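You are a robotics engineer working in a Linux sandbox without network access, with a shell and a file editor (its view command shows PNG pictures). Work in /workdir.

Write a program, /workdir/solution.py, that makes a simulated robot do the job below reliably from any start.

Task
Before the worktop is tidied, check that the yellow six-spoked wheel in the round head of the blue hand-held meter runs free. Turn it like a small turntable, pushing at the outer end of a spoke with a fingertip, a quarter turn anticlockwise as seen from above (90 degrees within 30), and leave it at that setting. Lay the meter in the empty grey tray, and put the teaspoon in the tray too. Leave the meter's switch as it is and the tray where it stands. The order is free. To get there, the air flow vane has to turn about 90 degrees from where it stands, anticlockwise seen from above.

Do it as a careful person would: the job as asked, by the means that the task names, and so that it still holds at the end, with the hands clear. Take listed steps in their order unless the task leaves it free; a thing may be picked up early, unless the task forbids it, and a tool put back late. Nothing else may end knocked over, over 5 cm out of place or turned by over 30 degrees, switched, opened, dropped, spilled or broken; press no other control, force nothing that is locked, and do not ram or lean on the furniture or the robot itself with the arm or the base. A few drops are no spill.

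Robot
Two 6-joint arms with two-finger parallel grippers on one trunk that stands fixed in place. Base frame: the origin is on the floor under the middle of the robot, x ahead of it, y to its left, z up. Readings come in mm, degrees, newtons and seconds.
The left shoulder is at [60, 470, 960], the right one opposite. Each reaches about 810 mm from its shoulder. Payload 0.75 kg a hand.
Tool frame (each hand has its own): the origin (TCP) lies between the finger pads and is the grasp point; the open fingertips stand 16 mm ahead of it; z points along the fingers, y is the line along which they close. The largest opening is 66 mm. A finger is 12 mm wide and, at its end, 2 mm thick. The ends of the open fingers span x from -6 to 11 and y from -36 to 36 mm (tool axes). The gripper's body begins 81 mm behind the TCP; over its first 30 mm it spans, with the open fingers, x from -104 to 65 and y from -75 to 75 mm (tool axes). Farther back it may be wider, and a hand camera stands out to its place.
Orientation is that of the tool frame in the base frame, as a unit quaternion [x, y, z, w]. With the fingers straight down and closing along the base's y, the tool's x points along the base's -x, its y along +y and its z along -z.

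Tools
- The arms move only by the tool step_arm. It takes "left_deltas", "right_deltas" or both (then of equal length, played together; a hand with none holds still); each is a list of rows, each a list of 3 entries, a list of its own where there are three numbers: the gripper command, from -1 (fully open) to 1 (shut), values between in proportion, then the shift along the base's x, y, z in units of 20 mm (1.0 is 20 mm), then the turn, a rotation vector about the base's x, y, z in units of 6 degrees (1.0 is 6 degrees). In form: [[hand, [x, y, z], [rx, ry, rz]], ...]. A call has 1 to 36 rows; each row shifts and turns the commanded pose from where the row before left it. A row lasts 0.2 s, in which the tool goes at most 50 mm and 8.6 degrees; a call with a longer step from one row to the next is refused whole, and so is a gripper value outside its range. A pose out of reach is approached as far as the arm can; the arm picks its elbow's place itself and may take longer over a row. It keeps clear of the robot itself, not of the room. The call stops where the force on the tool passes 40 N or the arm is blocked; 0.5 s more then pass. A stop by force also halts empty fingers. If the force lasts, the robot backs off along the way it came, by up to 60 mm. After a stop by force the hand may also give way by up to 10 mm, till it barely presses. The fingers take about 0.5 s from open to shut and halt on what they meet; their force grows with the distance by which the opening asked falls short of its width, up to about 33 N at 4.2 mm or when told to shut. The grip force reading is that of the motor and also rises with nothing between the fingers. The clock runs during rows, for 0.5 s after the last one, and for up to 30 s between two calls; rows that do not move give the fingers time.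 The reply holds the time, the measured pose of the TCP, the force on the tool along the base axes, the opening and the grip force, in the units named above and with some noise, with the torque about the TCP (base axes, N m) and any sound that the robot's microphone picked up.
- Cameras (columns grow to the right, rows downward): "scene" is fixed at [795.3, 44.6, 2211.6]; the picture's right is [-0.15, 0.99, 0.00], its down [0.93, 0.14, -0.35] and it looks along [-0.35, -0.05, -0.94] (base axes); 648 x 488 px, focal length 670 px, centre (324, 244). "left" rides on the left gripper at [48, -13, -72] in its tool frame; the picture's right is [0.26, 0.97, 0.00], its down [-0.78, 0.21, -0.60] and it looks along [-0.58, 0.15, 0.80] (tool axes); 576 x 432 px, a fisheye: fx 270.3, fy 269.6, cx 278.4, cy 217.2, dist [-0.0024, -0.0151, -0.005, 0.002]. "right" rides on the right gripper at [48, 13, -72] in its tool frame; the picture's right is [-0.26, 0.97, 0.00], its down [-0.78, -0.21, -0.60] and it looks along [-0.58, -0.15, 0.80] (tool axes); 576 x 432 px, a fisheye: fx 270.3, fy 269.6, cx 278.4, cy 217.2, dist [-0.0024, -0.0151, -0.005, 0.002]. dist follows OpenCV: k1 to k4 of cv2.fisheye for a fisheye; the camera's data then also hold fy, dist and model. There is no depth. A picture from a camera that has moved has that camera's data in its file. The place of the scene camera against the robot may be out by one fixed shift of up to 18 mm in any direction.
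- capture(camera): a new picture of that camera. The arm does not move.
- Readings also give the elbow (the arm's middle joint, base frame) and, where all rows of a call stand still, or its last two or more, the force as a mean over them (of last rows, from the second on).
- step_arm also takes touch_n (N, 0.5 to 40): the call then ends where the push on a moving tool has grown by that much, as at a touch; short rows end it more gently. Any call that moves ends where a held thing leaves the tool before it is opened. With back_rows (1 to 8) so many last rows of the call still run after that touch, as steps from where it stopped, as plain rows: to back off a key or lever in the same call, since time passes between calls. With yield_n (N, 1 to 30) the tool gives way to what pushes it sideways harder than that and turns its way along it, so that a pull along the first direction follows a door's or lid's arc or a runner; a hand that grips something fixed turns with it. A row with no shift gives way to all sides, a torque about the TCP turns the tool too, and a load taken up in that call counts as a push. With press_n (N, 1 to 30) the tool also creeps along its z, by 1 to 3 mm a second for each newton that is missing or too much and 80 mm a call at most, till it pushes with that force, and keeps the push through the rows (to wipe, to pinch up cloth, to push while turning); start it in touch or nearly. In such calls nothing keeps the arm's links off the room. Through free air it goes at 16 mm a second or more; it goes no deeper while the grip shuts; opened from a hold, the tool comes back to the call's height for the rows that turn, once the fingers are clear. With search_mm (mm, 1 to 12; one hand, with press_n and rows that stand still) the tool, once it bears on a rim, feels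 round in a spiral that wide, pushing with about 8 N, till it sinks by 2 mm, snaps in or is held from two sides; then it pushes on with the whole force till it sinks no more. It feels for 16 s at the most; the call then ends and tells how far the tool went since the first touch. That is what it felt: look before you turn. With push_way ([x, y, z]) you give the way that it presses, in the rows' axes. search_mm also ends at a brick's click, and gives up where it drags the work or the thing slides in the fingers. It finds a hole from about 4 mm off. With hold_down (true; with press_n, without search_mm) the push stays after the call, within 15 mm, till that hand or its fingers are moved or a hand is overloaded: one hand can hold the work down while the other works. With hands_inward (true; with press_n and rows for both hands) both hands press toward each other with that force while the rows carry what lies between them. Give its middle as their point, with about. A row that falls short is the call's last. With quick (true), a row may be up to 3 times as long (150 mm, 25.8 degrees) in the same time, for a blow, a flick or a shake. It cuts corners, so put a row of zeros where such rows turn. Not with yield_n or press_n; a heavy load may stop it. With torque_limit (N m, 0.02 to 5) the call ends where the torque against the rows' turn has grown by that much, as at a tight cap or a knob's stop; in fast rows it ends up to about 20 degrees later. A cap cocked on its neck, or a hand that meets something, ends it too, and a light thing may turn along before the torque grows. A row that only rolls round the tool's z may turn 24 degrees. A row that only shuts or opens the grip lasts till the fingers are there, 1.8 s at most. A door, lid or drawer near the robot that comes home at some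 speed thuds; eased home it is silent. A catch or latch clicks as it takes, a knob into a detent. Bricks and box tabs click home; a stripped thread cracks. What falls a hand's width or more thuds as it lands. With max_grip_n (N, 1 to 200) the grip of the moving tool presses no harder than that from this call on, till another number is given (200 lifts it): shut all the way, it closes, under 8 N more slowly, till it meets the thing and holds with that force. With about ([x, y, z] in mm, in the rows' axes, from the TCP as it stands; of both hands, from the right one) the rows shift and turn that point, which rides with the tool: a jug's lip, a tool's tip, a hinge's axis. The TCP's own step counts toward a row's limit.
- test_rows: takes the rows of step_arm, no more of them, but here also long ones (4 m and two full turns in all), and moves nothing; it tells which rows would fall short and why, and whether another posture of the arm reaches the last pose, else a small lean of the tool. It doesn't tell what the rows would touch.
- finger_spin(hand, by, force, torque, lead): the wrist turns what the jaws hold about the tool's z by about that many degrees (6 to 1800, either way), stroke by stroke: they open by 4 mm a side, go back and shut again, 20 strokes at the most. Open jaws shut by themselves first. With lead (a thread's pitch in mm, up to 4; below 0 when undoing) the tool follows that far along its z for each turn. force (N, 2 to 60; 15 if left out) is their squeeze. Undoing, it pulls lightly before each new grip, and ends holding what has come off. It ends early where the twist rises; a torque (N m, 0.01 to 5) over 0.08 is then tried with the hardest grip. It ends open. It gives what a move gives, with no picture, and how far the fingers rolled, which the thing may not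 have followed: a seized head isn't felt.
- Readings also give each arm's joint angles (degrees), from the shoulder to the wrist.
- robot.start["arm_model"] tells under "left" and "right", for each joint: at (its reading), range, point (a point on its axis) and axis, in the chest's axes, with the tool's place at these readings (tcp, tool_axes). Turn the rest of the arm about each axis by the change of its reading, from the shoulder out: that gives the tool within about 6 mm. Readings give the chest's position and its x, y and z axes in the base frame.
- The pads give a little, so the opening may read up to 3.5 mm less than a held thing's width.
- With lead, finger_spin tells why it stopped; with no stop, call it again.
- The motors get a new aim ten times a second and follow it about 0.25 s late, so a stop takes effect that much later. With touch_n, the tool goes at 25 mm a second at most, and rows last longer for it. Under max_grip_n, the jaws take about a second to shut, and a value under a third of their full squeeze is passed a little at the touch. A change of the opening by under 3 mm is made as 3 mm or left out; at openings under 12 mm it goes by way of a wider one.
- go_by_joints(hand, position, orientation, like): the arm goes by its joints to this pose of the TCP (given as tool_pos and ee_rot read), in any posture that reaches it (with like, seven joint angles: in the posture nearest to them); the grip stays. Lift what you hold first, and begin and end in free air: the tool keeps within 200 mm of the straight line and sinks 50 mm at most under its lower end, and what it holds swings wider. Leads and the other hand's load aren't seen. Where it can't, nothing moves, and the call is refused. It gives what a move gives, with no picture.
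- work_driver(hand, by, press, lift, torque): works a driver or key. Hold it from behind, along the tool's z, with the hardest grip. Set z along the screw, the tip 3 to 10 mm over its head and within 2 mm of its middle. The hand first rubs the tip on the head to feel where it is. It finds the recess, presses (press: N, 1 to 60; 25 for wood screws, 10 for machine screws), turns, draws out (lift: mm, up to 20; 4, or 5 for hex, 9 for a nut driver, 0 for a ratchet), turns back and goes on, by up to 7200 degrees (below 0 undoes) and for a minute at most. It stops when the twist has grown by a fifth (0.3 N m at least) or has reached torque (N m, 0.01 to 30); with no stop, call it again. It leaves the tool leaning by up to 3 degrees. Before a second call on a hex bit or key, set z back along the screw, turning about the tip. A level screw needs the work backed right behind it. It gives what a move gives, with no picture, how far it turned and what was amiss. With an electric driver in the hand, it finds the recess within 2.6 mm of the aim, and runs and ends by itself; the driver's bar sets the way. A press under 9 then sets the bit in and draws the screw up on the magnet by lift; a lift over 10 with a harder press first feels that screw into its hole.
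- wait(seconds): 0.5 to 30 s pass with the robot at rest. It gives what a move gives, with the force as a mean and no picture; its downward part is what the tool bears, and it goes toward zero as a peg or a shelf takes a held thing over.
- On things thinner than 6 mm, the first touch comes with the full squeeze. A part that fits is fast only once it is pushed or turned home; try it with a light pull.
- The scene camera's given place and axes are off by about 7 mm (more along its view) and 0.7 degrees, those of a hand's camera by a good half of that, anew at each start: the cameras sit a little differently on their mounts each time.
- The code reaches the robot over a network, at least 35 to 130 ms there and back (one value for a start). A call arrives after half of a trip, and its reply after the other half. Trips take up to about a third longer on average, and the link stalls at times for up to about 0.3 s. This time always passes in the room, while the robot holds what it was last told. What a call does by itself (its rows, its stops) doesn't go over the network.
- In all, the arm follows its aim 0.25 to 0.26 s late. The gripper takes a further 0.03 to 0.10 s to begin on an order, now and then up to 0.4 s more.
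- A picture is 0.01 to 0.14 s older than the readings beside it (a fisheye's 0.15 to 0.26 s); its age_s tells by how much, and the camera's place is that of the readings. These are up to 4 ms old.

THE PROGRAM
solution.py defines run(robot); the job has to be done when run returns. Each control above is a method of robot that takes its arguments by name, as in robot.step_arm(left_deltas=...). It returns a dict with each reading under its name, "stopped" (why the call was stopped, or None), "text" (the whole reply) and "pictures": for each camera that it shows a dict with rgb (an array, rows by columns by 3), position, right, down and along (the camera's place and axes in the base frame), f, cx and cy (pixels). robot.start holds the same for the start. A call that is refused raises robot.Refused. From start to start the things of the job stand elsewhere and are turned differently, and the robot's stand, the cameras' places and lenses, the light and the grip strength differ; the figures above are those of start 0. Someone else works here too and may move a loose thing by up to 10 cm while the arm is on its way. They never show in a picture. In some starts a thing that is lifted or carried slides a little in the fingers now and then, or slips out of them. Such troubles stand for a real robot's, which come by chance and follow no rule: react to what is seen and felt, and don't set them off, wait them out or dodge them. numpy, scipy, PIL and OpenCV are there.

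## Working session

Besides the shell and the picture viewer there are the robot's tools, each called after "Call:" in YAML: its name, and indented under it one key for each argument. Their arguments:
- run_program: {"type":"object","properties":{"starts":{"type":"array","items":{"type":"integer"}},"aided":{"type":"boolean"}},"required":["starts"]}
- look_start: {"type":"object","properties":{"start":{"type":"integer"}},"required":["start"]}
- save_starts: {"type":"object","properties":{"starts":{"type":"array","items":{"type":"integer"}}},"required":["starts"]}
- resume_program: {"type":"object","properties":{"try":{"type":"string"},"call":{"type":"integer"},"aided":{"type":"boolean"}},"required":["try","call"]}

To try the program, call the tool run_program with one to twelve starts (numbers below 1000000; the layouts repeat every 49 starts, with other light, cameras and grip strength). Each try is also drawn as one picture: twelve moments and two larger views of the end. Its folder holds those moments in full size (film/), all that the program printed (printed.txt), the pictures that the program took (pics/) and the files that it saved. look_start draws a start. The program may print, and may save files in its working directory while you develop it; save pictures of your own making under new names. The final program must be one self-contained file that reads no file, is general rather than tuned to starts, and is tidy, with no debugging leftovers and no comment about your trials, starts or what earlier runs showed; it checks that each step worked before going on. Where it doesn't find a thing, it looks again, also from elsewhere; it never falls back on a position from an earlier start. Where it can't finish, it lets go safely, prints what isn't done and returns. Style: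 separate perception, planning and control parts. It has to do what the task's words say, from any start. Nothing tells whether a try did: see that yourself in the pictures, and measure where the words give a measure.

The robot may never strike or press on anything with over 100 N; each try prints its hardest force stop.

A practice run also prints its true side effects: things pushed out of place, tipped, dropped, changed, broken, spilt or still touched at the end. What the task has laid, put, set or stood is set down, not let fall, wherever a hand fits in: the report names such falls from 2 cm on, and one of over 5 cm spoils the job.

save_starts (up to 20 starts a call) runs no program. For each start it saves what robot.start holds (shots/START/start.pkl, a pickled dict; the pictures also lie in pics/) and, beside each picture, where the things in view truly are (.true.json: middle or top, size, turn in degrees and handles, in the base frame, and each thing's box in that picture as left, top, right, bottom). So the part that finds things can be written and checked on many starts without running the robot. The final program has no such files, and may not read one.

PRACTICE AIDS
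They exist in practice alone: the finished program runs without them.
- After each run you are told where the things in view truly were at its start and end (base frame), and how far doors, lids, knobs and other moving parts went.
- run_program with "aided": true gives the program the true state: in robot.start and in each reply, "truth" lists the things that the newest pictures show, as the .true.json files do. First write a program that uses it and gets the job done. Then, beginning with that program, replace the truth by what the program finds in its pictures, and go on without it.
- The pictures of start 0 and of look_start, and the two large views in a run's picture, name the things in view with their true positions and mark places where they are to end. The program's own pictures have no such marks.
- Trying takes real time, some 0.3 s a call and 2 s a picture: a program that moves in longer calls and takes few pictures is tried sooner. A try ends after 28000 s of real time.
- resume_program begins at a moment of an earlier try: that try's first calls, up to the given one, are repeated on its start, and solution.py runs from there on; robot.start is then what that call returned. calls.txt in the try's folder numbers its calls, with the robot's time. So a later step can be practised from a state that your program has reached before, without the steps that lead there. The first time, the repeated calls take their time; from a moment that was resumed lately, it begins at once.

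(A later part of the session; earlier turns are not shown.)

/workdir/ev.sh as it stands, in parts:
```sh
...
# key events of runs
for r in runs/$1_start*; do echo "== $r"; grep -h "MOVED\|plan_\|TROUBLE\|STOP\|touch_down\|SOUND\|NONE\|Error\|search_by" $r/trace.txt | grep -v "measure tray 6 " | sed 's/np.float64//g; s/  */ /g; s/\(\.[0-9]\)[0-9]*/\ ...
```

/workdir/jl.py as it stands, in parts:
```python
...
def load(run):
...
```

Call:
run_program:
  starts: [25,0,1,2,3,6,17,20,21,22]
  aided: true

```text
start 25: the program ran to its end; ended at 493 s after 324 calls; force stops 0; side effects: none; picture: runs/022_start25/film.png
truly, at the start (base frame, mm): air flow vane middle [574.0, 316.0, 925.0], turned to -0.0 degrees (shut 0.0, open 360.0); air flow meter middle [514.0, 328.0, 929.0], turned -102.0 degrees; door kit tray top [509.0, 83.0, 918.0], turned -120.0 degrees; teaspoon middle [577.0, -228.0, 922.0], turned -112.0 degrees; door kit tray middle [509.0, 83.0, 935.0], turned -120.0 degrees; first panel cam middle [685.0, -120.0, 933.0], turned to 0.0 degrees (shut 0.0, open 180.0); cabinet leg middle [680.0, 730.0, 955.0], turned -90.0 degrees
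truly, at the end (base frame, mm): air flow vane middle [519.0, 26.0, 929.0], turned to 90.8 degrees (shut 0.0, open 360.0); air flow meter middle [541.0, 83.0, 933.0], turned 159.0 degrees; door kit tray top [514.0, 97.0, 918.0], turned -121.0 degrees; teaspoon middle [486.0, 96.0, 926.0], turned 90.0 degrees
truly, parts that move: air flow vane turns from 0 (shut) to 360 (open) degrees: -0 at the start, -0.2 to 90.8 on the way, 90.8 at the end; first panel cam turns from 0 (shut) to 180 (open) degrees: 0 at the start, 0 to 0 on the way, 0 at the end; air flow meter switch turns from 0 (shut) to 50 (open) degrees: -0 at the start, -0 to -0 on the way, -0 at the end; first wood screw slides from 0 (shut) to 20 (open) mm: -0 at the start, -0 to -0 on the way, -0 at the end; driver battery release key turns from 0 (shut) to 14 (open) degrees: -0 at the start, -0 to -0 on the way, -0 at the end; cordless driver trigger slides from 0 (shut) to 7 (open) mm: -0 at the start, -0 to -0 on the way, -0 at the end; driver chuck turns from 0 (shut) to 360 (open) degrees: -0 at the start, -0 to -0 on the way, -0 at the end; second wood screw slides from 0 (shut) to 20 (open) mm: -0 at the start, -0 to -0 on the way, -0 at the end
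Trouble: the hand met something too soon.
Trouble: stopped in row 7 (left hand): the held thing left the tool; the commanded pose is now the measured one.
t 493 calls 324 wheel 90.9

start 0: the program ran to its end; ended at 450 s after 282 calls; force stops 0; side effects: none; picture: runs/022_start0/film.png
truly, at the start (base frame, mm): air flow vane middle [376.0, 311.0, 925.0], turned to -0.0 degrees (shut 0.0, open 360.0); air flow meter middle [437.0, 310.0, 929.0], turned 89.0 degrees; door kit tray top [468.0, -114.0, 918.0], turned 180.0 degrees; teaspoon middle [515.0, -346.0, 922.0], turned 102.0 degrees; door kit tray middle [468.0, -114.0, 935.0], turned 180.0 degrees; air flow meter switch middle [497.0, 308.0, 956.0], turned to -0.0 degrees (shut 0.0, open 50.0); oak knob middle [655.0, 310.0, 929.0], turned -90.0 degrees; first wood screw middle [700.0, 210.0, 973.0], slid to -0.0 (shut 0.0, open 20.0); second wood screw middle [700.0, 110.0, 973.0], slid to -0.0 (shut 0.0, open 20.0); fixing rail middle [700.0, 110.0, 938.0], turned -90.0 degrees
truly, at the end (base frame, mm): air flow vane middle [537.0, -148.0, 929.0], turned to 88.2 degrees (shut 0.0, open 360.0); air flow meter middle [476.0, -143.0, 933.0], turned -94.0 degrees; door kit tray top [469.0, -113.0, 918.0], turned 180.0 degrees; teaspoon middle [479.0, -84.0, 926.0], turned -1.0 degrees
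truly, parts that move: air flow vane turns from 0 (shut) to 360 (open) degrees: -0 at the start, -0 to 88.2 on the way, 88.2 at the end; air flow meter switch turns from 0 (shut) to 50 (open) degrees: -0 at the start, -0 to -0 on the way, -0 at the end; first wood screw slides from 0 (shut) to 20 (open) mm: -0 at the start, -0 to -0 on the way, -0 at the end; second wood screw slides from 0 (shut) to 20 (open) mm: -0 at the start, -0 to -0 on the way, -0 at the end; driver battery release key turns from 0 (shut) to 14 (open) degrees: -0 at the start, -0 to -0 on the way, -0 at the end; cordless driver trigger slides from 0 (shut) to 7 (open) mm: -0 at the start, -0 to -0 on the way, -0 at the end; third wood screw slides from 0 (shut) to 20 (open) mm: 20.5 at the start, 20.5 to 20.5 on the way, 20.5 at the end; driver chuck turns from 0 (shut) to 360 (open) degrees: -0 at the start, -0 to -0 on the way, -0 at the end
Trouble: stopped in row 7 (left hand): the held thing left the tool; the commanded pose is now the measured one.
Trouble: stopped in row 7 (right hand): the held thing left the tool; the commanded pose is now the measured one.
Trouble: the meter cannot be laid down as it is held.
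t 450 calls 282 wheel 87.9

start 1: the program ran to its end; ended at 244 s after 160 calls; force stops 0; side effects: none; picture: runs/022_start1/film.png
truly, at the start (base frame, mm): air flow vane middle [493.0, 223.0, 925.0], turned to -0.0 degrees (shut 0.0, open 360.0); air flow meter middle [494.0, 284.0, 929.0], turned 179.0 degrees; door kit tray top [393.0, 61.0, 918.0], turned -12.0 degrees; teaspoon middle [389.0, -128.0, 922.0], turned 109.0 degrees; air flow meter switch middle [494.0, 344.0, 956.0], turned to -0.0 degrees (shut 0.0, open 50.0); door kit tray middle [393.0, 61.0, 935.0], turned -12.0 degrees; oak knob middle [555.0, 360.0, 929.0], turned -90.0 degrees; first wood screw middle [600.0, 260.0, 973.0], slid to -0.0 (shut 0.0, open 20.0); driver battery release key middle [611.0, 464.0, 951.0], turned to -0.0 degrees (shut 0.0, open 14.0); battery pack middle [608.0, 521.0, 951.0], turned -85.0 degrees; second wood screw middle [600.0, 160.0, 973.0], slid to -0.0 (shut 0.0, open 20.0); fixing rail middle [600.0, 160.0, 938.0], turned -90.0 degrees; first panel cam middle [585.0, -170.0, 933.0], turned to 0.0 degrees (shut 0.0, open 180.0); third wood screw middle [600.0, 60.0, 953.0], slid to 20.5 (shut 0.0, open 20.0); first standing dowel middle [660.0, -110.0, 946.0], slid to 0.0 (shut 0.0, open 11.0); cordless driver trigger middle [724.0, 499.0, 951.0], slid to -0.0 (shut 0.0, open 7.0)
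truly, at the end (base frame, mm): air flow vane middle [340.0, 99.0, 929.0], turned to 87.3 degrees (shut 0.0, open 360.0); air flow meter middle [400.0, 85.0, 933.0], turned 77.0 degrees; door kit tray top [393.0, 61.0, 918.0], turned -12.0 degrees; teaspoon middle [368.0, 31.0, 926.0], turned -16.0 degrees; moisture meter switch middle [597.0, -525.0, 956.0], turned to -0.0 degrees (shut 0.0, open 50.0); oak knob middle [555.0, 360.0, 929.0], turned -90.0 degrees; moisture meter middle [638.0, -531.0, 929.0], turned -98.0 degrees
truly, parts that move: air flow vane turns from 0 (shut) to 360 (open) degrees: -0 at the start, -0.1 to 87.3 on the way, 87.3 at the end; air flow meter switch turns from 0 (shut) to 50 (open) degrees: -0 at the start, -0 to -0 on the way, -0 at the end; first wood screw slides from 0 (shut) to 20 (open) mm: -0 at the start, -0 to -0 on the way, -0 at the end; driver battery release key turns from 0 (shut) to 14 (open) degrees: -0 at the start, -0 to -0 on the way, -0 at the end; second wood screw slides from 0 (shut) to 20 (open) mm: -0 at the start, -0 to -0 on the way, -0 at the end; first panel cam turns from 0 (shut) to 180 (open) degrees: 0 at the start, 0 to 0 on the way, 0 at the end; third wood screw slides from 0 (shut) to 20 (open) mm: 20.5 at the start, 20.5 to 20.5 on the way, 20.5 at the end; first standing dowel slides from 0 (shut) to 11 (open) mm: 0 at the start, 0 to 0 on the way, 0 at the end
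Trouble: the teaspoon was lost from sight.
t 244 calls 160 wheel 87.1

start 2: the program ran to its end; ended at 317 s after 203 calls; force stops 3, the hardest at 48 N; side effects: none; picture: runs/022_start2/film.png
truly, at the start (base frame, mm): air flow vane middle [351.0, 248.0, 925.0], turned to -0.0 degrees (shut 0.0, open 360.0); air flow meter middle [408.0, 270.0, 929.0], turned 110.0 degrees; door kit tray top [397.0, 4.0, 918.0], turned 81.0 degrees; teaspoon middle [346.0, -301.0, 922.0], turned 31.0 degrees; door kit tray middle [397.0, 4.0, 935.0], turned 81.0 degrees; air flow meter switch middle [464.0, 290.0, 956.0], turned to -0.0 degrees (shut 0.0, open 50.0); first wood screw middle [600.0, 210.0, 973.0], slid to -0.0 (shut 0.0, open 20.0); oak knob middle [555.0, 310.0, 929.0], turned -90.0 degrees; second wood screw middle [600.0, 110.0, 973.0], slid to -0.0 (shut 0.0, open 20.0); third wood screw middle [600.0, 10.0, 953.0], slid to 20.5 (shut 0.0, open 20.0); first panel cam middle [585.0, -220.0, 933.0], turned to 0.0 degrees (shut 0.0, open 180.0); fixing rail middle [600.0, 110.0, 938.0], turned -90.0 degrees; driver battery release key middle [611.0, 413.0, 951.0], turned to -0.0 degrees (shut 0.0, open 14.0); first standing dowel middle [660.0, -160.0, 946.0], slid to 0.0 (shut 0.0, open 11.0); drawer side panel middle [620.0, -280.0, 924.0], turned -90.0 degrees; second panel cam middle [585.0, -340.0, 933.0], turned to 0.0 degrees (shut 0.0, open 180.0)
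truly, at the end (base frame, mm): air flow vane middle [412.0, -59.0, 929.0], turned to 89.6 degrees (shut 0.0, open 360.0); air flow meter middle [421.0, 2.0, 933.0], turned 171.0 degrees; door kit tray top [397.0, 5.0, 918.0], turned 81.0 degrees; teaspoon middle [358.0, 21.0, 926.0], turned -93.0 degrees; moisture meter switch middle [597.0, -576.0, 956.0], turned to -0.0 degrees (shut 0.0, open 50.0); battery pack middle [608.0, 471.0, 951.0], turned -85.0 degrees; moisture meter middle [637.0, -581.0, 929.0], turned -98.0 degrees; driver battery release key middle [611.0, 413.0, 951.0], turned to -0.0 degrees (shut 0.0, open 14.0)
truly, parts that move: air flow vane turns from 0 (shut) to 360 (open) degrees: -0 at the start, -0 to 89.6 on the way, 89.6 at the end; air flow meter switch turns from 0 (shut) to 50 (open) degrees: -0 at the start, -0 to -0 on the way, -0 at the end; first wood screw slides from 0 (shut) to 20 (open) mm: -0 at the start, -0 to -0 on the way, -0 at the end; second wood screw slides from 0 (shut) to 20 (open) mm: -0 at the start, -0 to -0 on the way, -0 at the end; third wood screw slides from 0 (shut) to 20 (open) mm: 20.5 at the start, 20.5 to 20.5 on the way, 20.5 at the end; first panel cam turns from 0 (shut) to 180 (open) degrees: 0 at the start, 0 to 0 on the way, 0 at the end; driver battery release key turns from 0 (shut) to 14 (open) degrees: -0 at the start, -0 to -0 on the way, -0 at the end; first standing dowel slides from 0 (shut) to 11 (open) mm: 0 at the start, 0 to 0 on the way, 0 at the end
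Trouble: stopped in row 3 (right hand): the force on the tool passed its limit at 43 N (the readings are from after the stop); the commanded pose is now the measured one.
Trouble: stopped in row 3 (right hand): the force on the tool passed its limit at 48 N (the readings are from after the stop); the commanded pose is now the measured one.
Trouble: stopped in row 3 (right hand): the force on the tool passed its limit at 41 N (the readings are from after the stop); the commanded pose is now the measured one.
t 316 calls 203 wheel 89.7

start 3: the program ran to its end; ended at 199 s after 137 calls; force stops 0; side effects: none; picture: runs/022_start3/film.png
truly, at the start (base frame, mm): air flow vane middle [491.0, 141.0, 925.0], turned to -0.0 degrees (shut 0.0, open 360.0); air flow meter middle [486.0, 202.0, 929.0], turned -176.0 degrees; door kit tray top [363.0, -56.0, 918.0], turned 60.0 degrees; teaspoon middle [414.0, -257.0, 922.0], turned -146.0 degrees; door kit tray middle [363.0, -56.0, 935.0], turned 60.0 degrees; air flow meter switch middle [482.0, 262.0, 956.0], turned to -0.0 degrees (shut 0.0, open 50.0); second wood screw middle [600.0, 160.0, 973.0], slid to -0.0 (shut 0.0, open 20.0); first wood screw middle [600.0, 260.0, 973.0], slid to -0.0 (shut 0.0, open 20.0); fixing rail middle [600.0, 160.0, 938.0], turned -90.0 degrees; third wood screw middle [600.0, 60.0, 953.0], slid to 20.5 (shut 0.0, open 20.0); oak knob middle [555.0, 360.0, 929.0], turned -90.0 degrees; first panel cam middle [585.0, -170.0, 933.0], turned to 0.0 degrees (shut 0.0, open 180.0); drawer side panel middle [620.0, -230.0, 924.0], turned -90.0 degrees; first standing dowel middle [660.0, -110.0, 946.0], slid to 0.0 (shut 0.0, open 11.0); cross screwdriver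 middle [700.0, 140.0, 929.0], turned -87.0 degrees
truly, at the end (base frame, mm): air flow vane middle [322.0, -105.0, 929.0], turned to 90.0 degrees (shut 0.0, open 360.0); air flow meter middle [350.0, -51.0, 933.0], turned 152.0 degrees; door kit tray top [364.0, -56.0, 918.0], turned 60.0 degrees; teaspoon middle [397.0, -82.0, 926.0], turned -121.0 degrees; moisture meter switch middle [597.0, -526.0, 956.0], turned to -0.0 degrees (shut 0.0, open 50.0); cabinet leg middle [580.0, 680.0, 955.0], turned -90.0 degrees; battery pack middle [608.0, 521.0, 951.0], turned -85.0 degrees; driver battery release key middle [611.0, 463.0, 951.0], turned to -0.0 degrees (shut 0.0, open 14.0); oak knob middle [555.0, 360.0, 929.0], turned -90.0 degrees; moisture meter middle [637.0, -531.0, 929.0], turned -98.0 degrees
truly, parts that move: air flow vane turns from 0 (shut) to 360 (open) degrees: -0 at the start, -0 to 91.3 on the way, 90 at the end; air flow meter switch turns from 0 (shut) to 50 (open) degrees: -0 at the start, -0 to -0 on the way, -0 at the end; second wood screw slides from 0 (shut) to 20 (open) mm: -0 at the start, -0 to -0 on the way, -0 at the end; first wood screw slides from 0 (shut) to 20 (open) mm: -0 at the start, -0 to -0 on the way, -0 at the end; third wood screw slides from 0 (shut) to 20 (open) mm: 20.5 at the start, 20.5 to 20.5 on the way, 20.5 at the end; first panel cam turns from 0 (shut) to 180 (open) degrees: 0 at the start, 0 to 0 on the way, 0 at the end; first standing dowel slides from 0 (shut) to 11 (open) mm: 0 at the start, 0 to 0 on the way, 0 at the end; driver battery release key turns from 0 (shut) to 14 (open) degrees: -0 at the start, -0 to -0 on the way, -0 at the end
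t 199 calls 137 wheel 90.0

start 6: the program ran to its end; ended at 213 s after 144 calls; force stops 0; side effects: none; picture: runs/022_start6/film.png
truly, at the start (base frame, mm): air flow vane middle [369.0, 209.0, 925.0], turned to -0.0 degrees (shut 0.0, open 360.0); air flow meter middle [405.0, 159.0, 929.0], turned 36.0 degrees; door kit tray top [398.0, -118.0, 918.0], turned 106.0 degrees; teaspoon middle [385.0, -345.0, 922.0], turned 106.0 degrees; door kit tray middle [398.0, -118.0, 935.0], turned 106.0 degrees; air flow meter switch middle [441.0, 111.0, 956.0], turned to -0.0 degrees (shut 0.0, open 50.0); second wood screw middle [650.0, 60.0, 973.0], slid to -0.0 (shut 0.0, open 20.0); first wood screw middle [650.0, 160.0, 973.0], slid to -0.0 (shut 0.0, open 20.0); oak knob middle [605.0, 260.0, 929.0], turned -90.0 degrees; fixing rail middle [650.0, 60.0, 938.0], turned -90.0 degrees; third wood screw middle [650.0, -40.0, 953.0], slid to 20.5 (shut 0.0, open 20.0); first panel cam middle [635.0, -270.0, 933.0], turned to 0.0 degrees (shut 0.0, open 180.0)
truly, at the end (base frame, mm): air flow vane middle [353.0, -75.0, 929.0], turned to 91.1 degrees (shut 0.0, open 360.0); air flow meter middle [370.0, -134.0, 933.0], turned 16.0 degrees; door kit tray top [387.0, -118.0, 918.0], turned 109.0 degrees; teaspoon middle [432.0, -100.0, 926.0], turned -72.0 degrees; air flow meter switch middle [387.0, -192.0, 960.0], turned to -0.0 degrees (shut 0.0, open 50.0); moisture meter switch middle [647.0, -626.0, 956.0], turned to -0.0 degrees (shut 0.0, open 50.0)
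truly, parts that move: air flow vane turns from 0 (shut) to 360 (open) degrees: -0 at the start, -2.7 to 91.1 on the way, 91.1 at the end; air flow meter switch turns from 0 (shut) to 50 (open) degrees: -0 at the start, -0 to -0 on the way, -0 at the end; second wood screw slides from 0 (shut) to 20 (open) mm: -0 at the start, -0 to -0 on the way, -0 at the end; first wood screw slides from 0 (shut) to 20 (open) mm: -0 at the start, -0 to -0 on the way, -0 at the end; third wood screw slides from 0 (shut) to 20 (open) mm: 20.5 at the start, 20.5 to 20.5 on the way, 20.5 at the end; first panel cam turns from 0 (shut) to 180 (open) degrees: 0 at the start, 0 to 0 on the way, 0 at the end; moisture meter switch turns from 0 (shut) to 50 (open) degrees: -0 at the start, -0 to -0 on the way, -0 at the end; driver battery release key turns from 0 (shut) to 14 (open) degrees: -0 at the start, -0 to -0 on the way, -0 at the end
t 213 calls 144 wheel 91.0

start 17: the program ran to its end; ended at 232 s after 152 calls; force stops 0; side effects: none; picture: runs/022_start17/film.png
truly, at the start (base frame, mm): air flow vane middle [398.0, 278.0, 925.0], turned to -0.0 degrees (shut 0.0, open 360.0); air flow meter middle [387.0, 217.0, 929.0], turned -10.0 degrees; door kit tray top [359.0, 16.0, 918.0], turned -3.0 degrees; teaspoon middle [319.0, -239.0, 922.0], turned -117.0 degrees; air flow meter switch middle [376.0, 158.0, 956.0], turned to -0.0 degrees (shut 0.0, open 50.0); door kit tray middle [359.0, 16.0, 935.0], turned -3.0 degrees; first wood screw middle [600.0, 210.0, 973.0], slid to -0.0 (shut 0.0, open 20.0); oak knob middle [555.0, 310.0, 929.0], turned -90.0 degrees; second wood screw middle [600.0, 110.0, 973.0], slid to -0.0 (shut 0.0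, open 20.0); fixing rail middle [600.0, 110.0, 938.0], turned -90.0 degrees; first panel cam middle [585.0, -220.0, 933.0], turned to 0.0 degrees (shut 0.0, open 180.0); driver battery release key middle [611.0, 414.0, 951.0], turned to -0.0 degrees (shut 0.0, open 14.0); first standing dowel middle [660.0, -160.0, 946.0], slid to 0.0 (shut 0.0, open 11.0); second panel cam middle [585.0, -340.0, 933.0], turned to 0.0 degrees (shut 0.0, open 180.0); drawer side panel middle [620.0, -280.0, 924.0], turned -90.0 degrees; battery pack middle [608.0, 471.0, 951.0], turned -85.0 degrees
truly, at the end (base frame, mm): air flow vane middle [422.0, 39.0, 929.0], turned to 94.7 degrees (shut 0.0, open 360.0); air flow meter middle [360.0, 42.0, 933.0], turned -93.0 degrees; door kit tray top [360.0, 17.0, 918.0], turned -3.0 degrees; teaspoon middle [352.0, -20.0, 926.0], turned -3.0 degrees; moisture meter switch middle [597.0, -575.0, 956.0], turned to -0.0 degrees (shut 0.0, open 50.0); moisture meter middle [638.0, -581.0, 929.0], turned -98.0 degrees; oak knob middle [555.0, 310.0, 929.0], turned -90.0 degrees
truly, parts that move: air flow vane turns from 0 (shut) to 360 (open) degrees: -0 at the start, -10.7 to 94.7 on the way, 94.7 at the end; air flow meter switch turns from 0 (shut) to 50 (open) degrees: -0 at the start, -0 to -0 on the way, -0 at the end; first wood screw slides from 0 (shut) to 20 (open) mm: -0 at the start, -0 to -0 on the way, -0 at the end; second wood screw slides from 0 (shut) to 20 (open) mm: -0 at the start, -0 to -0 on the way, -0 at the end; first panel cam turns from 0 (shut) to 180 (open) degrees: 0 at the start, 0 to 0 on the way, 0 at the end; driver battery release key turns from 0 (shut) to 14 (open) degrees: -0 at the start, -0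 to -0 on the way, -0 at the end; first standing dowel slides from 0 (shut) to 11 (open) mm: 0 at the start, 0 to 0 on the way, 0 at the end; second panel cam turns from 0 (shut) to 180 (open) degrees: 0 at the start, 0 to 0 on the way, 0 at the end
Trouble: the teaspoon was lost from sight.
t 232 calls 152 wheel 95.2

start 20: the program ran to its end; ended at 191 s after 138 calls; force stops 0; side effects: none; picture: runs/022_start20/film.png
truly, at the start (base frame, mm): air flow vane middle [335.0, 375.0, 925.0], turned to -0.0 degrees (shut 0.0, open 360.0); air flow meter middle [360.0, 318.0, 929.0], turned 23.0 degrees; door kit tray top [398.0, 26.0, 918.0], turned 27.0 degrees; teaspoon middle [336.0, -260.0, 922.0], turned 47.0 degrees; air flow meter switch middle [383.0, 263.0, 956.0], turned to -0.0 degrees (shut 0.0, open 50.0); door kit tray middle [398.0, 26.0, 935.0], turned 27.0 degrees; oak knob middle [555.0, 410.0, 929.0], turned -90.0 degrees; first wood screw middle [600.0, 310.0, 973.0], slid to -0.0 (shut 0.0, open 20.0); second wood screw middle [600.0, 210.0, 973.0], slid to -0.0 (shut 0.0, open 20.0); fixing rail middle [600.0, 210.0, 938.0], turned -90.0 degrees; first panel cam middle [585.0, -120.0, 933.0], turned to 0.0 degrees (shut 0.0, open 180.0); driver battery release key middle [611.0, 513.0, 951.0], turned to -0.0 degrees (shut 0.0, open 14.0); third wood screw middle [600.0, 110.0, 953.0], slid to 20.5 (shut 0.0, open 20.0); battery pack middle [608.0, 571.0, 951.0], turned -85.0 degrees; second panel cam middle [585.0, -240.0, 933.0], turned to 0.0 degrees (shut 0.0, open 180.0); drawer side panel middle [620.0, -180.0, 924.0], turned -90.0 degrees
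truly, at the end (base frame, mm): air flow vane middle [441.0, 77.0, 929.0], turned to 91.4 degrees (shut 0.0, open 360.0); air flow meter middle [387.0, 49.0, 933.0], turned -63.0 degrees; door kit tray top [398.0, 26.0, 918.0], turned 28.0 degrees; teaspoon middle [421.0, -3.0, 926.0], turned 27.0 degrees; moisture meter switch middle [597.0, -476.0, 956.0], turned to -0.0 degrees (shut 0.0, open 50.0); oak knob middle [555.0, 410.0, 929.0], turned -90.0 degrees; moisture meter middle [637.0, -481.0, 929.0], turned -98.0 degrees
truly, parts that move: air flow vane turns from 0 (shut) to 360 (open) degrees: -0 at the start, -0.2 to 91.4 on the way, 91.4 at the end; air flow meter switch turns from 0 (shut) to 50 (open) degrees: -0 at the start, -0 to -0 on the way, -0 at the end; first wood screw slides from 0 (shut) to 20 (open) mm: -0 at the start, -0 to -0 on the way, -0 at the end; second wood screw slides from 0 (shut) to 20 (open) mm: -0 at the start, -0 to -0 on the way, -0 at the end; first panel cam turns from 0 (shut) to 180 (open) degrees: 0 at the start, 0 to 0 on the way, 0 at the end; driver battery release key turns from 0 (shut) to 14 (open) degrees: -0 at the start, -0 to -0 on the way, -0 at the end; third wood screw slides from 0 (shut) to 20 (open) mm: 20.5 at the start, 20.5 to 20.5 on the way, 20.5 at the end; second panel cam turns from 0 (shut) to 180 (open) degrees: 0 at the start, 0 to 0 on the way, 0 at the end
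t 191 calls 138 wheel 91.5

start 21: the program ran to its end; ended at 228 s after 153 calls; force stops 0; side effects: none; picture: runs/022_start21/film.png
truly, at the start (base frame, mm): air flow vane middle [506.0, 151.0, 925.0], turned to -0.0 degrees (shut 0.0, open 360.0); air flow meter middle [446.0, 143.0, 929.0], turned -83.0 degrees; door kit tray top [374.0, -52.0, 918.0], turned -29.0 degrees; teaspoon middle [392.0, -257.0, 922.0], turned -172.0 degrees; air flow meter switch middle [386.0, 136.0, 956.0], turned to -0.0 degrees (shut 0.0, open 50.0); door kit tray middle [374.0, -52.0, 935.0], turned -29.0 degrees; second wood screw middle [600.0, 110.0, 973.0], slid to -0.0 (shut 0.0, open 20.0); first wood screw middle [600.0, 210.0, 973.0], slid to -0.0 (shut 0.0, open 20.0); fixing rail middle [600.0, 110.0, 938.0], turned -90.0 degrees; third wood screw middle [600.0, 10.0, 953.0], slid to 20.5 (shut 0.0, open 20.0); first panel cam middle [585.0, -220.0, 933.0], turned to 0.0 degrees (shut 0.0, open 180.0); oak knob middle [555.0, 310.0, 929.0], turned -90.0 degrees; first standing dowel middle [660.0, -160.0, 946.0], slid to 0.0 (shut 0.0, open 11.0); second panel cam middle [585.0, -340.0, 933.0], turned to 0.0 degrees (shut 0.0, open 180.0); drawer side panel middle [620.0, -280.0, 924.0], turned -90.0 degrees
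truly, at the end (base frame, mm): air flow vane middle [447.0, -72.0, 929.0], turned to 96.3 degrees (shut 0.0, open 360.0); air flow meter middle [393.0, -43.0, 933.0], turned -119.0 degrees; door kit tray top [374.0, -52.0, 918.0], turned -29.0 degrees; teaspoon middle [347.0, -85.0, 926.0], turned 149.0 degrees; moisture meter switch middle [597.0, -575.0, 956.0], turned to -0.0 degrees (shut 0.0, open 50.0); moisture meter middle [638.0, -581.0, 929.0], turned -98.0 degrees
truly, parts that move: air flow vane turns from 0 (shut) to 360 (open) degrees: -0 at the start, -0 to 96.3 on the way, 96.3 at the end; air flow meter switch turns from 0 (shut) to 50 (open) degrees: -0 at the start, -0 to -0 on the way, -0 at the end; second wood screw slides from 0 (shut) to 20 (open) mm: -0 at the start, -0 to -0 on the way, 0 at the end; first wood screw slides from 0 (shut) to 20 (open) mm: -0 at the start, -0 to -0 on the way, 0 at the end; third wood screw slides from 0 (shut) to 20 (open) mm: 20.5 at the start, 20.5 to 20.5 on the way, 20.5 at the end; first panel cam turns from 0 (shut) to 180 (open) degrees: 0 at the start, 0 to 0 on the way, 0 at the end; first standing dowel slides from 0 (shut) to 11 (open) mm: 0 at the start, 0 to 0 on the way, 0 at the end; second panel cam turns from 0 (shut) to 180 (open) degrees: 0 at the start, 0 to 0 on the way, 0 at the end
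t 227 calls 153 wheel 95.9

start 22: the program ran to its end; ended at 282 s after 188 calls; force stops 0; side effects: none; picture: runs/022_start22/film.png
truly, at the start (base frame, mm): air flow vane middle [447.0, 337.0, 925.0], turned to -0.0 degrees (shut 0.0, open 360.0); air flow meter middle [490.0, 293.0, 929.0], turned 44.0 degrees; door kit tray top [451.0, -123.0, 918.0], turned 114.0 degrees; teaspoon middle [462.0, -350.0, 922.0], turned 74.0 degrees; door kit tray middle [451.0, -123.0, 935.0], turned 114.0 degrees; air flow meter switch middle [531.0, 250.0, 956.0], turned to -0.0 degrees (shut 0.0, open 50.0); first wood screw middle [650.0, 160.0, 973.0], slid to -0.0 (shut 0.0, open 20.0); oak knob middle [605.0, 260.0, 929.0], turned -90.0 degrees; second wood screw middle [650.0, 60.0, 973.0], slid to -0.0 (shut 0.0, open 20.0); fixing rail middle [650.0, 60.0, 938.0], turned -90.0 degrees; first panel cam middle [635.0, -270.0, 933.0], turned to 0.0 degrees (shut 0.0, open 180.0)
truly, at the end (base frame, mm): air flow vane middle [463.0, -180.0, 929.0], turned to 92.0 degrees (shut 0.0, open 360.0); air flow meter middle [439.0, -124.0, 933.0], turned -157.0 degrees; door kit tray top [450.0, -123.0, 918.0], turned 114.0 degrees; teaspoon middle [492.0, -97.0, 926.0], turned 114.0 degrees; cabinet leg middle [630.0, 580.0, 955.0], turned -90.0 degrees; moisture meter switch middle [647.0, -626.0, 956.0], turned to -0.0 degrees (shut 0.0, open 50.0)
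truly, parts that move: air flow vane turns from 0 (shut) to 360 (open) degrees: -0 at the start, -3.1 to 92.2 on the way, 92 at the end; air flow meter switch turns from 0 (shut) to 50 (open) degrees: -0 at the start, -0 to -0 on the way, -0 at the end; first wood screw slides from 0 (shut) to 20 (open) mm: -0 at the start, -0 to -0 on the way, -0 at the end; second wood screw slides from 0 (shut) to 20 (open) mm: -0 at the start, -0 to -0 on the way, -0 at the end; first panel cam turns from 0 (shut) to 180 (open) degrees: 0 at the start, 0 to 0 on the way, 0 at the end; moisture meter switch turns from 0 (shut) to 50 (open) degrees: -0 at the start, -0 to -0 on the way, -0 at the end; driver battery release key turns from 0 (shut) to 14 (open) degrees: -0 at the start, -0 to -0 on the way, -0 at the end; cordless driver trigger slides from 0 (shut) to 7 (open) mm: -0 at the start, -0 to -0 on the way, -0 at the end
t 282 calls 188 wheel 91.9
```

```bash
cd /workdir && for s in 25 0; do echo "=== $s"; grep -h "MOVED\|plan_\|TROUBLE\|STOP\|touch_down\|SOUND\|NONE\|Error\|search_by\|check_hold" runs/022_start$s/trace.txt | grep -v "measure tray 6 " | sed 's/np.float64//g; s/  */ /g; s/\(\.[0-9]\)[0-9]*/\1/g' | cut -c1-160; done
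```

```text
=== 25
 25.2 #11 plan_stroke Stroke(side='left', finger=1, pitch=(15.0), start=(64.9), end=(109.5))
 69.2 #47 plan_stroke Stroke(side='left', finger=1, pitch=(22.0), start=(65.8), end=(103.0))
107.8 #77 plan_carry left 0.0 hold [-23.7 -0. 25. ] y180 p20 place [527.9 71.6 918. ] y-111 t0.0 rel [ 0. -18. 3.] y-172 t0.0
132.6 #93 MOVED air flow meter [1. 2. 0.]
132.6 #94 check_hold gap 54.5 hold [-24.4 -0.3 24. ] y-180 p20.4 thing [517. 329.1 914.5] y-12 t0.2 slack 185
134.9 #96 check_hold gap 54.5 hold [-25.1 -0.2 24.4] y-180 p20.2 thing [516.8 328.1 966.2] y-12 t0.2 slack 161
140.7 #99 check_hold gap 54.5 hold [-24.4 -0.3 23.9] y-180 p20.3 thing [541.4 67.6 977.3] y-111 t21.0 slack 33
154.9 #110 touch_down [-0.6 -1.5 2.5] F[10.7 -6. 3. ] slack 29
159.2 #112 MOVED air flow meter [ 3. -1. 0.]
177.6 #122 plan_carry right 0.1 hold [-13.3 -0. 18. ] y0 p20 place [405. -75. 915.] y-80 t0.0 rel [-190.5 25.2 0. ] y-142 t0.0
202.2 #140 touch_down [-0.4 -0.9 -1.1] F[-20.5 -7.2 -1.7] slack 44
204.3 #141 MOVED teaspoon [ 3. -2. 0.]
204.3 #142 check_hold gap 6.2 hold [-13.3 -0. 18. ] y0 p20.0 thing [ 581.1 -220.9 913. ] y-110 t0.2 slack 44
206.4 #144 check_hold gap 6.2 hold [-13.3 -0. 18. ] y0 p20.0 thing [ 584.7 -221.6 969.6] y-110 t5.3 slack 35
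225.7 #158 touch_down [-0.4 1.1 -2. ] F[-8.7 -9.4 3.3] slack 92
249.1 #171 plan_carry left 0.1 hold [-31.7 -0. 18. ] y180 p20 place [480.1 100.8 918. ] y-118 t0.0 rel [ 0. 42. 3.] y180 t0.0
274.4 #187 TROUBLE the hand met something too soon
289.9 #194 plan_carry left 0.0 hold [-39.2 -0. 15.3] y0 p-20 place [475.7 80. 918. ] y-118 t0.0 rel [-20. 36. 3.] y180 t0.0
324.4 #217 touch_down [ 0.6 0.9 -0.4] F[-12.1 19.6 0.5] slack 37
326.4 #218 MOVED teaspoon [1. 1. 5.]
326.4 #219 check_hold gap 1.5 hold [-39.2 -0. 15.3] y0 p-20.0 thing [414.6 -80. 912.6] y-78 t9.8 slack 37
329.1 #220 STOP stopped in row 7 (left hand): the held thing left the tool; the commanded pose is now the measured one F [ 1.9 -1.9 1.4] gap 0.0
329.1 #220 TROUBLE stopped in row 7 (left hand): the held thing left the tool; the commanded pose is now the measured one
343.0 #227 plan_carry right 0.1 hold [-7.8 -0. 15.8] y180 p-12 place [ 405. -400. 915.] y80 t0.0 rel [-476.1 -129.4 0. ] y18 t0.0
369.1 #244 touch_down [ 0.1 -1.5 1.1] F[-3.1 -3.4 9.9] slack 66
371.5 #245 MOVED teaspoon [5. 0. 0.]
371.5 #246 check_hold gap 5.6 hold [-7.8 -0. 15.8] y180 p-12.0 thing [421. -65.5 915.4] y-95 t0.6 slack 66
373.7 #248 check_hold gap 5.5 hold [-7.8 -0. 15.8] y180 p-12.0 thing [419.9 -66.8 962.5] y-94 t1.0 slack 45
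396.4 #262 touch_down [ 0.6 -0.4 1.6] F[-0.2 2.1 14.8] slack 206
415.1 #273 plan_carry right 0.2 hold [-25.8 -0. 14.6] y0 p-27 place [481.3 77.1 918. ] y78 t0.0 rel [-20. 30. 3.] y16 t0.0
448.2 #297 touch_down [ 0.1 -1.4 -7. ] F[-6.1 -5.1 15.2] slack 278
450.2 #299 check_hold gap 6.7 hold [-25.8 -0. 14.6] y0 p-27.0 thing [ 389.3 -421.9 907.6] y78 t0.6 slack 279
452.6 #301 check_hold gap 6.6 hold [-25.8 -0. 14.6] y0 p-27.0 thing [ 389.9 -423.5 965.5] y79 t0.7 slack 246
457.9 #302 MOVED air flow meter [ 5. 15. 0.]
457.9 #302 MOVED door kit tray [ 6. 16. 0.]
459.9 #304 check_hold gap 1.5 hold [-25.8 -0. 14.6] y0 p-27.0 thing [484.7 95.5 967.4] y77 t28.1 slack 35
472.4 #314 touch_down [ 2.9 1.7 12.3] F[-1.3 -2.7 3.8] slack 27
=== 0
 23.3 #9 plan_stroke Stroke(side='left', finger=-1, pitch=(-22.0), start=(-54.9), end=(43.1))
 68.3 #44 plan_carry left 0.1 hold [-8.6 -0. 24.5] y0 p12 place [455. 100. 915.] y60 t0.0 rel [ 7.7 -209.5 0. ] y-120 t0.0
 93.0 #60 check_hold gap 54.3 hold [-8.8 0.4 23.3] y-0 p11.7 thing [438.1 307.2 914.5] y-178 t0.3 slack 187
 96.3 #61 STOP stopped in row 7 (left hand): the held thing left the tool; the commanded pose is now the measured one F [-1.1 1.7 -0.9] gap 0.0
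 96.3 #61 TROUBLE stopped in row 7 (left hand): the held thing left the tool; the commanded pose is now the measured one
106.2 #66 plan_carry left 0.0 hold [-12. -0. 23.] y0 p-0 place [430. 125. 915.] y80 t0.0 rel [ 51.1 -227.6 0. ] y-100 t0.0
128.7 #81 check_hold gap 54.3 hold [-11.4 0.4 20.8] y0 p0.1 thing [425.7 302.1 915.1] y172 t0.1 slack 157
131.0 #83 check_hold gap 54.3 hold [-11.5 0.4 20.7] y0 p0.2 thing [426.2 302. 969.8] y172 t0.3 slack 133
152.2 #98 touch_down [-0.6 -0. 0.8] F[-12.5 12.3 1.2] slack 68
174.8 #110 plan_carry right 0.0 hold [-27.6 -0. 25.1] y180 p34 place [462.1 -90.7 918. ] y-0 t0.0 rel [ 4. -18. 3.] y180 t0.0
207.0 #130 check_hold gap 55.8 hold [-23.2 2. 24.3] y-176 p34.2 thing [424.9 132.8 915.6] y76 t0.4 slack 23
210.1 #131 STOP stopped in row 7 (right hand): the held thing left the tool; the commanded pose is now the measured one F [3.7 6.8 1.7] gap 0.0
210.1 #131 TROUBLE stopped in row 7 (right hand): the held thing left the tool; the commanded pose is now the measured one
224.8 #137 plan_carry left 0.0 hold [11.6 0. 25.1] y0 p34 place [433.1 -69.8 918. ] y180 t0.0 rel [ -0. -18. 3.] y-0 t0.0
250.8 #154 check_hold gap 54.3 hold [10.9 0.4 22.4] y-0 p34.1 thing [459. 114.6 915.4] y70 t0.1 slack 82
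253.2 #156 check_hold gap 54.3 hold [10.9 0.4 22.4] y-0 p34.0 thing [460.5 114.6 969.6] y71 t0.2 slack 63
259.2 #159 check_hold gap 54.3 hold [11.4 0.4 22.5] y0 p36.9 thing [ 473. -102.2 970.2] y-179 t26.7 slack 19
259.2 #159 TROUBLE the meter cannot be laid down as it is held
261.1 #161 check_hold gap 54.3 hold [11.4 0.4 22.5] y0 p36.9 thing [ 471.5 -103.4 989.2] y-178 t28.1 slack 18
283.1 #176 touch_down [-0. -2. 0.4] F[-3.5 3. 4.9] slack 86
304.2 #185 plan_carry right 0.0 hold [-27.6 -0. 25.1] y180 p34 place [461.6 -90. 918. ] y-1 t0.0 rel [ 4. -18. 3.] y180 t0.0
335.8 #205 measure meter 4 [14 0 0 5] 0.4 NONE TRUE [459. 114. 929.] 69 t0 w88.2
335.8 #205 measure meter 12 0.2 [4 0 5 5] 0.4 NONE TRUE [459. 114. 929.] 69 t0 w88.2
335.8 #205 check_hold gap 55.9 hold [-27.6 -0. 25.1] y180 p34.0 thing [455.5 125.5 913.9] y67 t6.7 slack 23
338.3 #207 check_hold gap 55.8 hold [-27.8 -1.8 23.6] y-176 p34.1 thing [459.6 128.6 975.8] y67 t12.0 slack 33
342.0 #209 measure meter 4 [19 0 1 8] 0.5 NONE TRUE [ 471. -109. 988.] -3 t5 w88.2
342.0 #209 measure meter 12 0.2 [0 0 2 7] 0.1 NONE TRUE [ 471. -109. 988.] -3 t5 w88.2
342.0 #209 check_hold gap 55.1 hold [-27.8 -1.8 23.6] y-176 p34.1 thing [471. -93.8 979.9] y-4 t2.3 slack 84
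343.8 #211 check_hold gap 55.1 hold [-22.6 1.6 22.8] y-177 p34.6 thing [467.9 -97.6 970. ] y-3 t2.3 slack 87
345.5 #213 check_hold gap 55.1 hold [-22.4 1.6 22.8] y-178 p34.6 thing [ 469.7 -129.5 969.8] y-4 t0.2 slack 115
358.2 #223 touch_down [0.3 0.2 5.3] F[-4.4 -8.9 1.1] slack 136
378.6 #235 plan_carry right 0.9 hold [-22.2 -0. 15.8] y0 p-12 place [475.7 -75.8 918. ] y-4 t0.0 rel [ 0. -36. 3.] y180 t0.0
404.4 #254 touch_down [-0.3 -1.5 -3. ] F[-1.8 -0.9 11.3] slack 123
406.4 #255 MOVED teaspoon [-2. 0. 0.]
406.4 #256 check_hold gap 6.2 hold [-22.2 -0. 15.8] y0 p-12.0 thing [ 513.6 -351.7 911.6] y100 t0.3 slack 122
408.5 #258 check_hold gap 6.2 hold [-22.2 -0. 15.8] y0 p-12.0 thing [ 515. -352. 966.5] y100 t0.3 slack 99
418.0 #261 check_hold gap 6.1 hold [-22.2 -0. 15.8] y0 p-12.0 thing [475.1 -75.6 979.3] y-3 t2.2 slack 36
431.7 #272 touch_down [0.6 0.6 4.5] F[ -7.8 -10.1 2.1] slack 54
```

```bash
cd /workdir && for s in 2 6; do echo "=== $s"; grep -h "MOVED\|plan_\|TROUBLE\|STOP\|touch_down\|SOUND\|NONE\|Error\|search_by\|check_hold\|lower" runs/022_start$s/trace.txt | grep -v "measure tray 6 " | sed 's/np.float64//g; s/  */ /g; s/\(\.[0-9]\)[0-9]*/\1/g' | cut -c1-160; done
```

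```text
=== 2
 22.9 #9 plan_stroke Stroke(side='left', finger=-1, pitch=(-22.0), start=(-55.0), end=(42.9))
 51.7 #33 MOVED air flow meter [2. 1. 0.]
 69.2 #44 plan_carry left 0.8 hold [-15.2 -0. 22.8] y0 p-12 place [411.1 5.6 918. ] y-100 t0.0 rel [ 0. -24. 3.] y180 t0.0
 97.4 #61 lower False [32.1 25.3 19.7 15.8 9.7 5. 0. ]
 99.4 #63 check_hold gap 54.3 hold [-15.1 0.4 21.2] y-1 p-11.7 thing [409.1 269.4 915.2] y-157 t0.0 slack 130
101.8 #65 check_hold gap 54.3 hold [-15.2 0.3 21.2] y-0 p-11.4 thing [409.2 269.5 968.4] y-157 t1.1 slack 109
106.6 #68 check_hold gap 54.3 hold [-15.1 0.4 21.2] y-1 p-11.7 thing [434.2 3.3 972.9] y-98 t13.0 slack 34
108.2 #70 check_hold gap 54.3 hold [-15.1 0.4 21.2] y-1 p-11.7 thing [428.3 3. 976. ] y-97 t12.5 slack 36
116.4 #76 lower False [42.8 29.4 22.8 15.1 10.6 4.8 0.2]
121.7 #80 lower True [38.2 33.9 30.6 30.6 30.5]
121.7 #80 touch_down [-0.3 0.4 6.5] F[-16.1 17. -5.4] slack 37
143.9 #91 plan_carry right 0.8 hold [-14.4 -0. 17.5] y180 p12 place [364. 14.8 918. ] y82 t0.0 rel [-0. 42. 3.] y-0 t0.0
162.2 #103 lower False [18. 13.2 9.1 4.4 -0.8]
168.1 #107 STOP stopped in row 3 (right hand): the force on the tool passed its limit at 43 N (the readings are from after the F [-2.8 -0.4 -1. ] gap 30.0
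168.1 #107 TROUBLE stopped in row 3 (right hand): the force on the tool passed its limit at 43 N (the readings are from after the stop); the commanded pose is n
178.3 #112 plan_carry right 0.9 hold [-16.7 -0. 18. ] y180 p20 place [365.6 15.2 918. ] y82 t0.0 rel [-0. 36. 3.] y0 t0.0
197.4 #126 lower False [19.4 15.1 10.3 4.4 0.6]
202.8 #130 STOP stopped in row 3 (right hand): the force on the tool passed its limit at 48 N (the readings are from after the F [-3.2 0.1 1.1] gap 30.0
202.8 #130 TROUBLE stopped in row 3 (right hand): the force on the tool passed its limit at 48 N (the readings are from after the stop); the commanded pose is n
213.0 #135 plan_carry right 0.7 hold [-26. -0. 16.] y180 p-0 place [363.2 -4.2 918. ] y82 t0.0 rel [-20. 36. 3.] y0 t0.0
230.4 #147 lower False [19. 14.7 9. 4. 0.4]
235.9 #151 STOP stopped in row 3 (right hand): the force on the tool passed its limit at 41 N (the readings are from after the F [-3.3 -1.8 1. ] gap 29.9
235.9 #151 TROUBLE stopped in row 3 (right hand): the force on the tool passed its limit at 41 N (the readings are from after the stop); the commanded pose is n
245.6 #156 plan_carry right 0.7 hold [-5.8 -0. 15.3] y180 p-20 place [359.7 16.4 918. ] y-90 t0.0 rel [-0. 42. 3.] y-172 t0.0
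264.4 #170 lower False [21.6 14.1 9.6 5.1 -0.2]
269.6 #174 lower True [37.8 30.4 29.5 29.5 29.5]
269.6 #174 touch_down [-0.7 0.3 5.5] F[-3.3 -3.3 11.1] slack 179
271.6 #175 MOVED teaspoon [-2. 4. 1.]
271.6 #176 check_hold gap 5.5 hold [-5.8 -0. 15.3] y180 p-20.0 thing [ 345.8 -300.7 920. ] y31 t1.0 slack 179
273.8 #178 check_hold gap 5.5 hold [-5.8 -0. 15.3] y180 p-20.0 thing [ 348.9 -306.2 967.8] y31 t0.8 slack 158
279.6 #181 check_hold gap 5.5 hold [-5.8 -0. 15.3] y180 p-20.0 thing [361.1 16.8 966.7] y-90 t1.0 slack 40
288.8 #188 lower False [34.7 31.2 22.1 17.9 14. 7.1 5.3 -0. ]
295.2 #193 lower True [38. 30.7 24.6 23.8 23.7 23.9]
295.2 #193 touch_down [-0. 0.4 -0.1] F[-10.2 -13.6 1.7] slack 58
=== 6
 27.3 #11 plan_stroke Stroke(side='left', finger=1, pitch=(22.0), start=(-54.8), end=(43.1))
 76.3 #50 plan_carry left 0.2 hold [11.6 0. 25.1] y0 p34 place [ 383.7 -119. 918. ] y106 t0.0 rel [-4. 18. 3.] y0 t0.0
102.2 #68 lower False [36.8 29.4 24.2 18.1 14.5 10.2 4.9 -0.5]
104.2 #70 check_hold gap 54.5 hold [12.2 0.3 23.2] y0 p34.2 thing [407.7 160.4 915.1] y123 t0.4 slack 228
106.4 #72 check_hold gap 54.5 hold [12.2 0.3 23.2] y0 p34.1 thing [406.5 161.5 965.7] y123 t0.3 slack 206
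111.7 #75 check_hold gap 54.5 hold [12.1 0.3 23.2] y0 p34.2 thing [ 378.2 -132.2 972.5] y99 t15.5 slack 34
120.7 #82 lower False [38.8 32.8 26.2 23.1 16.8 9. 4.3 0.6]
123.4 #84 MOVED door kit tray [-4. 0. 0.]
126.7 #87 lower True [38.6 34.5 27.4 26.9 27. 27. ]
126.7 #87 touch_down [4.2 1.5 3. ] F[-5.1 12.5 0. ] slack 35
128.3 #88 MOVED door kit tray [-6. 0. 0.]
145.8 #98 plan_carry right 0.9 hold [-19. -0. 16.] y0 p-0 place [ 412.8 -113.7 918. ] y-76 t0.0 rel [ 0. -42. 3.] y180 t0.0
161.7 #108 lower False [17. 12. 6. 1.6]
167.7 #113 lower True [39.6 32.7 25.8 24.4 24.2 24.4]
167.7 #113 touch_down [-0.4 -0. 0.4] F[-11.5 -2.9 8.5] slack 221
169.7 #114 MOVED teaspoon [2. 1. 0.]
169.7 #115 check_hold gap 6.0 hold [-19. -0. 16.] y0 p-0.0 thing [ 388.6 -346.5 915.2] y107 t0.8 slack 220
171.7 #117 check_hold gap 6.0 hold [-19. -0. 16.] y0 p-0.0 thing [ 386.4 -346.9 967.6] y107 t0.7 slack 191
179.0 #120 check_hold gap 6.0 hold [-19. -0. 16.] y0 p-0.0 thing [430.1 -94.4 987.8] y-71 t2.8 slack 28
190.5 #129 lower False [56.1 46.6 34.4 31.2 23. 20.7 15.4 9.1 5.8 -0. ]
196.5 #134 lower True [38. 30.5 24.4 24.4 24.3 24.5]
196.5 #134 touch_down [-0.3 -0.4 0.5] F[-10.8 -12.6 1. ] slack 48
```

```bash
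cd /workdir && cat > mv.py <<'E'
import pickle,sys,numpy as np
np.set_printoptions(precision=1,suppress=True,linewidth=200)
S,M=pickle.load(open('runs/%s/mov.pkl'%sys.argv[1],'rb'))
a,b=int(sys.argv[2]),int(sys.argv[3])
for m in M:
    if a<=m['n']<=b:
        print(m['n'],m['side'][0],len(m['rows']),'cmd',np.sum([r[1] for r in m['rows']],0)*20,'pos',np.array(m['tool_pos']),'F',np.array(m['contact_force']),'gap',m['finger_gap'],(m['stopped'] or '')[:70])
E
python mv.py 022_start2 103 108; python mv.py 022_start2 126 131;python mv.py 022_start2 147 152; python mv.py 022_start2 170 175; grep -n "#10[0-3] \|#9[0-9] " runs/022_start2/trace.txt | cut -c1-170
```

```text
103 r 3 cmd [-0.8  1.1 -4.4] pos [ 334.4 -310.9  942.2] F [3.8 2.7 7. ] gap 30.0 
104 r 4 cmd [-0.  -0.  -7.4] pos [ 334.3 -310.8  935.6] F [2.6 2.  6.9] gap 30.0 
105 r 4 cmd [ 0.2 -0.3 -6.1] pos [ 334.6 -310.3  930.7] F [ 3.   1.2 14.4] gap 29.9 
106 r 3 cmd [-0.2  0.1 -5.1] pos [ 334.8 -310.3  930.6] F [-1.8 -2.2 27.2] gap 29.6 
107 r 3 cmd [-0.1  0.  -5.1] pos [ 334.4 -310.3  930.6] F [-2.8 -0.4 -1. ] gap 30.0 stopped in row 3 (right hand): the force on the tool passed its limit 
108 r 8 cmd [ 0.2  0.5 88.1] pos [ 334.6 -310.1 1009.9] F [  0.4   0.5 -11.3] gap 30.0 
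126 r 3 cmd [ 0.3 -0.7 -4.4] pos [ 332.6 -313.9  944.2] F [0.7 2.4 8.1] gap 30.0 
127 r 4 cmd [-0.3  0.2 -7.7] pos [ 333.4 -314.1  936.4] F [1.8 1.4 8.6] gap 30.0 
128 r 4 cmd [ 0.  -0.4 -6.1] pos [ 332.8 -314.9  930.6] F [ 1.6  1.2 12.1] gap 29.9 
129 r 3 cmd [ 0.2 -0.3 -5. ] pos [ 333.1 -314.8  930.4] F [-4.9 -1.7 27.2] gap 30.0 
130 r 3 cmd [ 0.1 -0.3 -4.9] pos [ 333.1 -314.5  930.6] F [-3.2  0.1  1.1] gap 30.0 stopped in row 3 (right hand): the force on the tool passed its limit 
131 r 8 cmd [ 0.2  0.6 87.8] pos [ 332.8 -314.5 1008.6] F [  0.7   1.6 -10.9] gap 30.0 
147 r 3 cmd [ 0.2 -0.1 -4. ] pos [ 324.  -319.1  942.4] F [2.6 0.3 7.4] gap 30.0 
148 r 4 cmd [-0.3  0.2 -7.7] pos [ 323.5 -319.4  935.2] F [3.  1.5 7.4] gap 30.0 
149 r 4 cmd [-0.1  0.2 -6.2] pos [ 323.4 -319.4  930.4] F [ 2.4  0.6 13.1] gap 29.8 
150 r 3 cmd [-0.1  0.2 -5.3] pos [ 323.6 -319.4  930.3] F [ 1.5  0.8 26.8] gap 29.6 
151 r 3 cmd [-0.1  0.1 -5.3] pos [ 323.3 -319.4  930.3] F [-3.3 -1.8  1. ] gap 29.9 stopped in row 3 (right hand): the force on the tool passed its limit 
152 r 8 cmd [-0.1  0.4 88.7] pos [ 324.3 -318.7 1010.2] F [ -0.4   0.4 -11.3] gap 30.0 
170 r 3 cmd [-0.4  0.4 -5.1] pos [ 343.7 -309.   940.6] F [2.  1.4 6.3] gap 30.0 
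171 r 4 cmd [ 0.1 -0.2 -7.5] pos [ 344.1 -308.8  933.2] F [3.7 1.6 7. ] gap 30.0 
172 r 4 cmd [-0.  -0.2 -6.1] pos [ 344.  -308.8  932.3] F [10.4  5.2 22.6] gap 29.8 
173 r 3 cmd [-0.  -0.1 -5.9] pos [ 344.  -308.9  932.3] F [ 6.9  3.7 32.1] gap 29.6 
174 r 2 cmd [0.  0.  8.1] pos [ 343.9 -308.9  932.3] F [-3.3 -3.3 11.1] gap 29.9 
175 r 6 cmd [0 0 0] pos [ 340.9 -303.9  931.8] F [-3.9  2.8 11.9] gap 5.5 
76:143.9 #91  measure teaspoon 30 1.0 [ 347.2 -310.8  915. ] y32 t0.0 TRUE [ 346. -301.  922.] 31 t0
77:143.9 #91 plan_carry right 0.88 hold [-14.4  -0.   17.5] y180 p12 place [364.   14.8 918. ] y82 t0.0 rel [-0. 42.  3.] y-0 t0.0
78:143.9 #91 check_tray right
79:148.0 #94  measure tray 30 0.49 [22 13 48  7] 0.85 [399.5  -4.  909.8] y82 t5.6 TRUE [397.   4. 935.] 81 t0
80:148.0 #94  measure meter 30 0.84 [40 72 47 15] 0.99 [424.5   7.  917.6] y-97 t3.2 spoke -0.3 TRUE [420.   1. 933.] -99 t0 w89.6
81:148.0 #94 pick right teaspoon 
82:152.3 #96  measure teaspoon 30 0.88 [ 346.4 -304.7  915. ] y33 t0.0 TRUE [ 346. -301.  922.] 31 t0
83:156.9 #99  measure teaspoon 6 0.82 [ 347.8 -304.   915. ] y32 t0.0 TRUE [ 346. -301.  922.] 31 t0
84:162.2 #103   lower False [18.  13.2  9.1  4.4 -0.8]
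```

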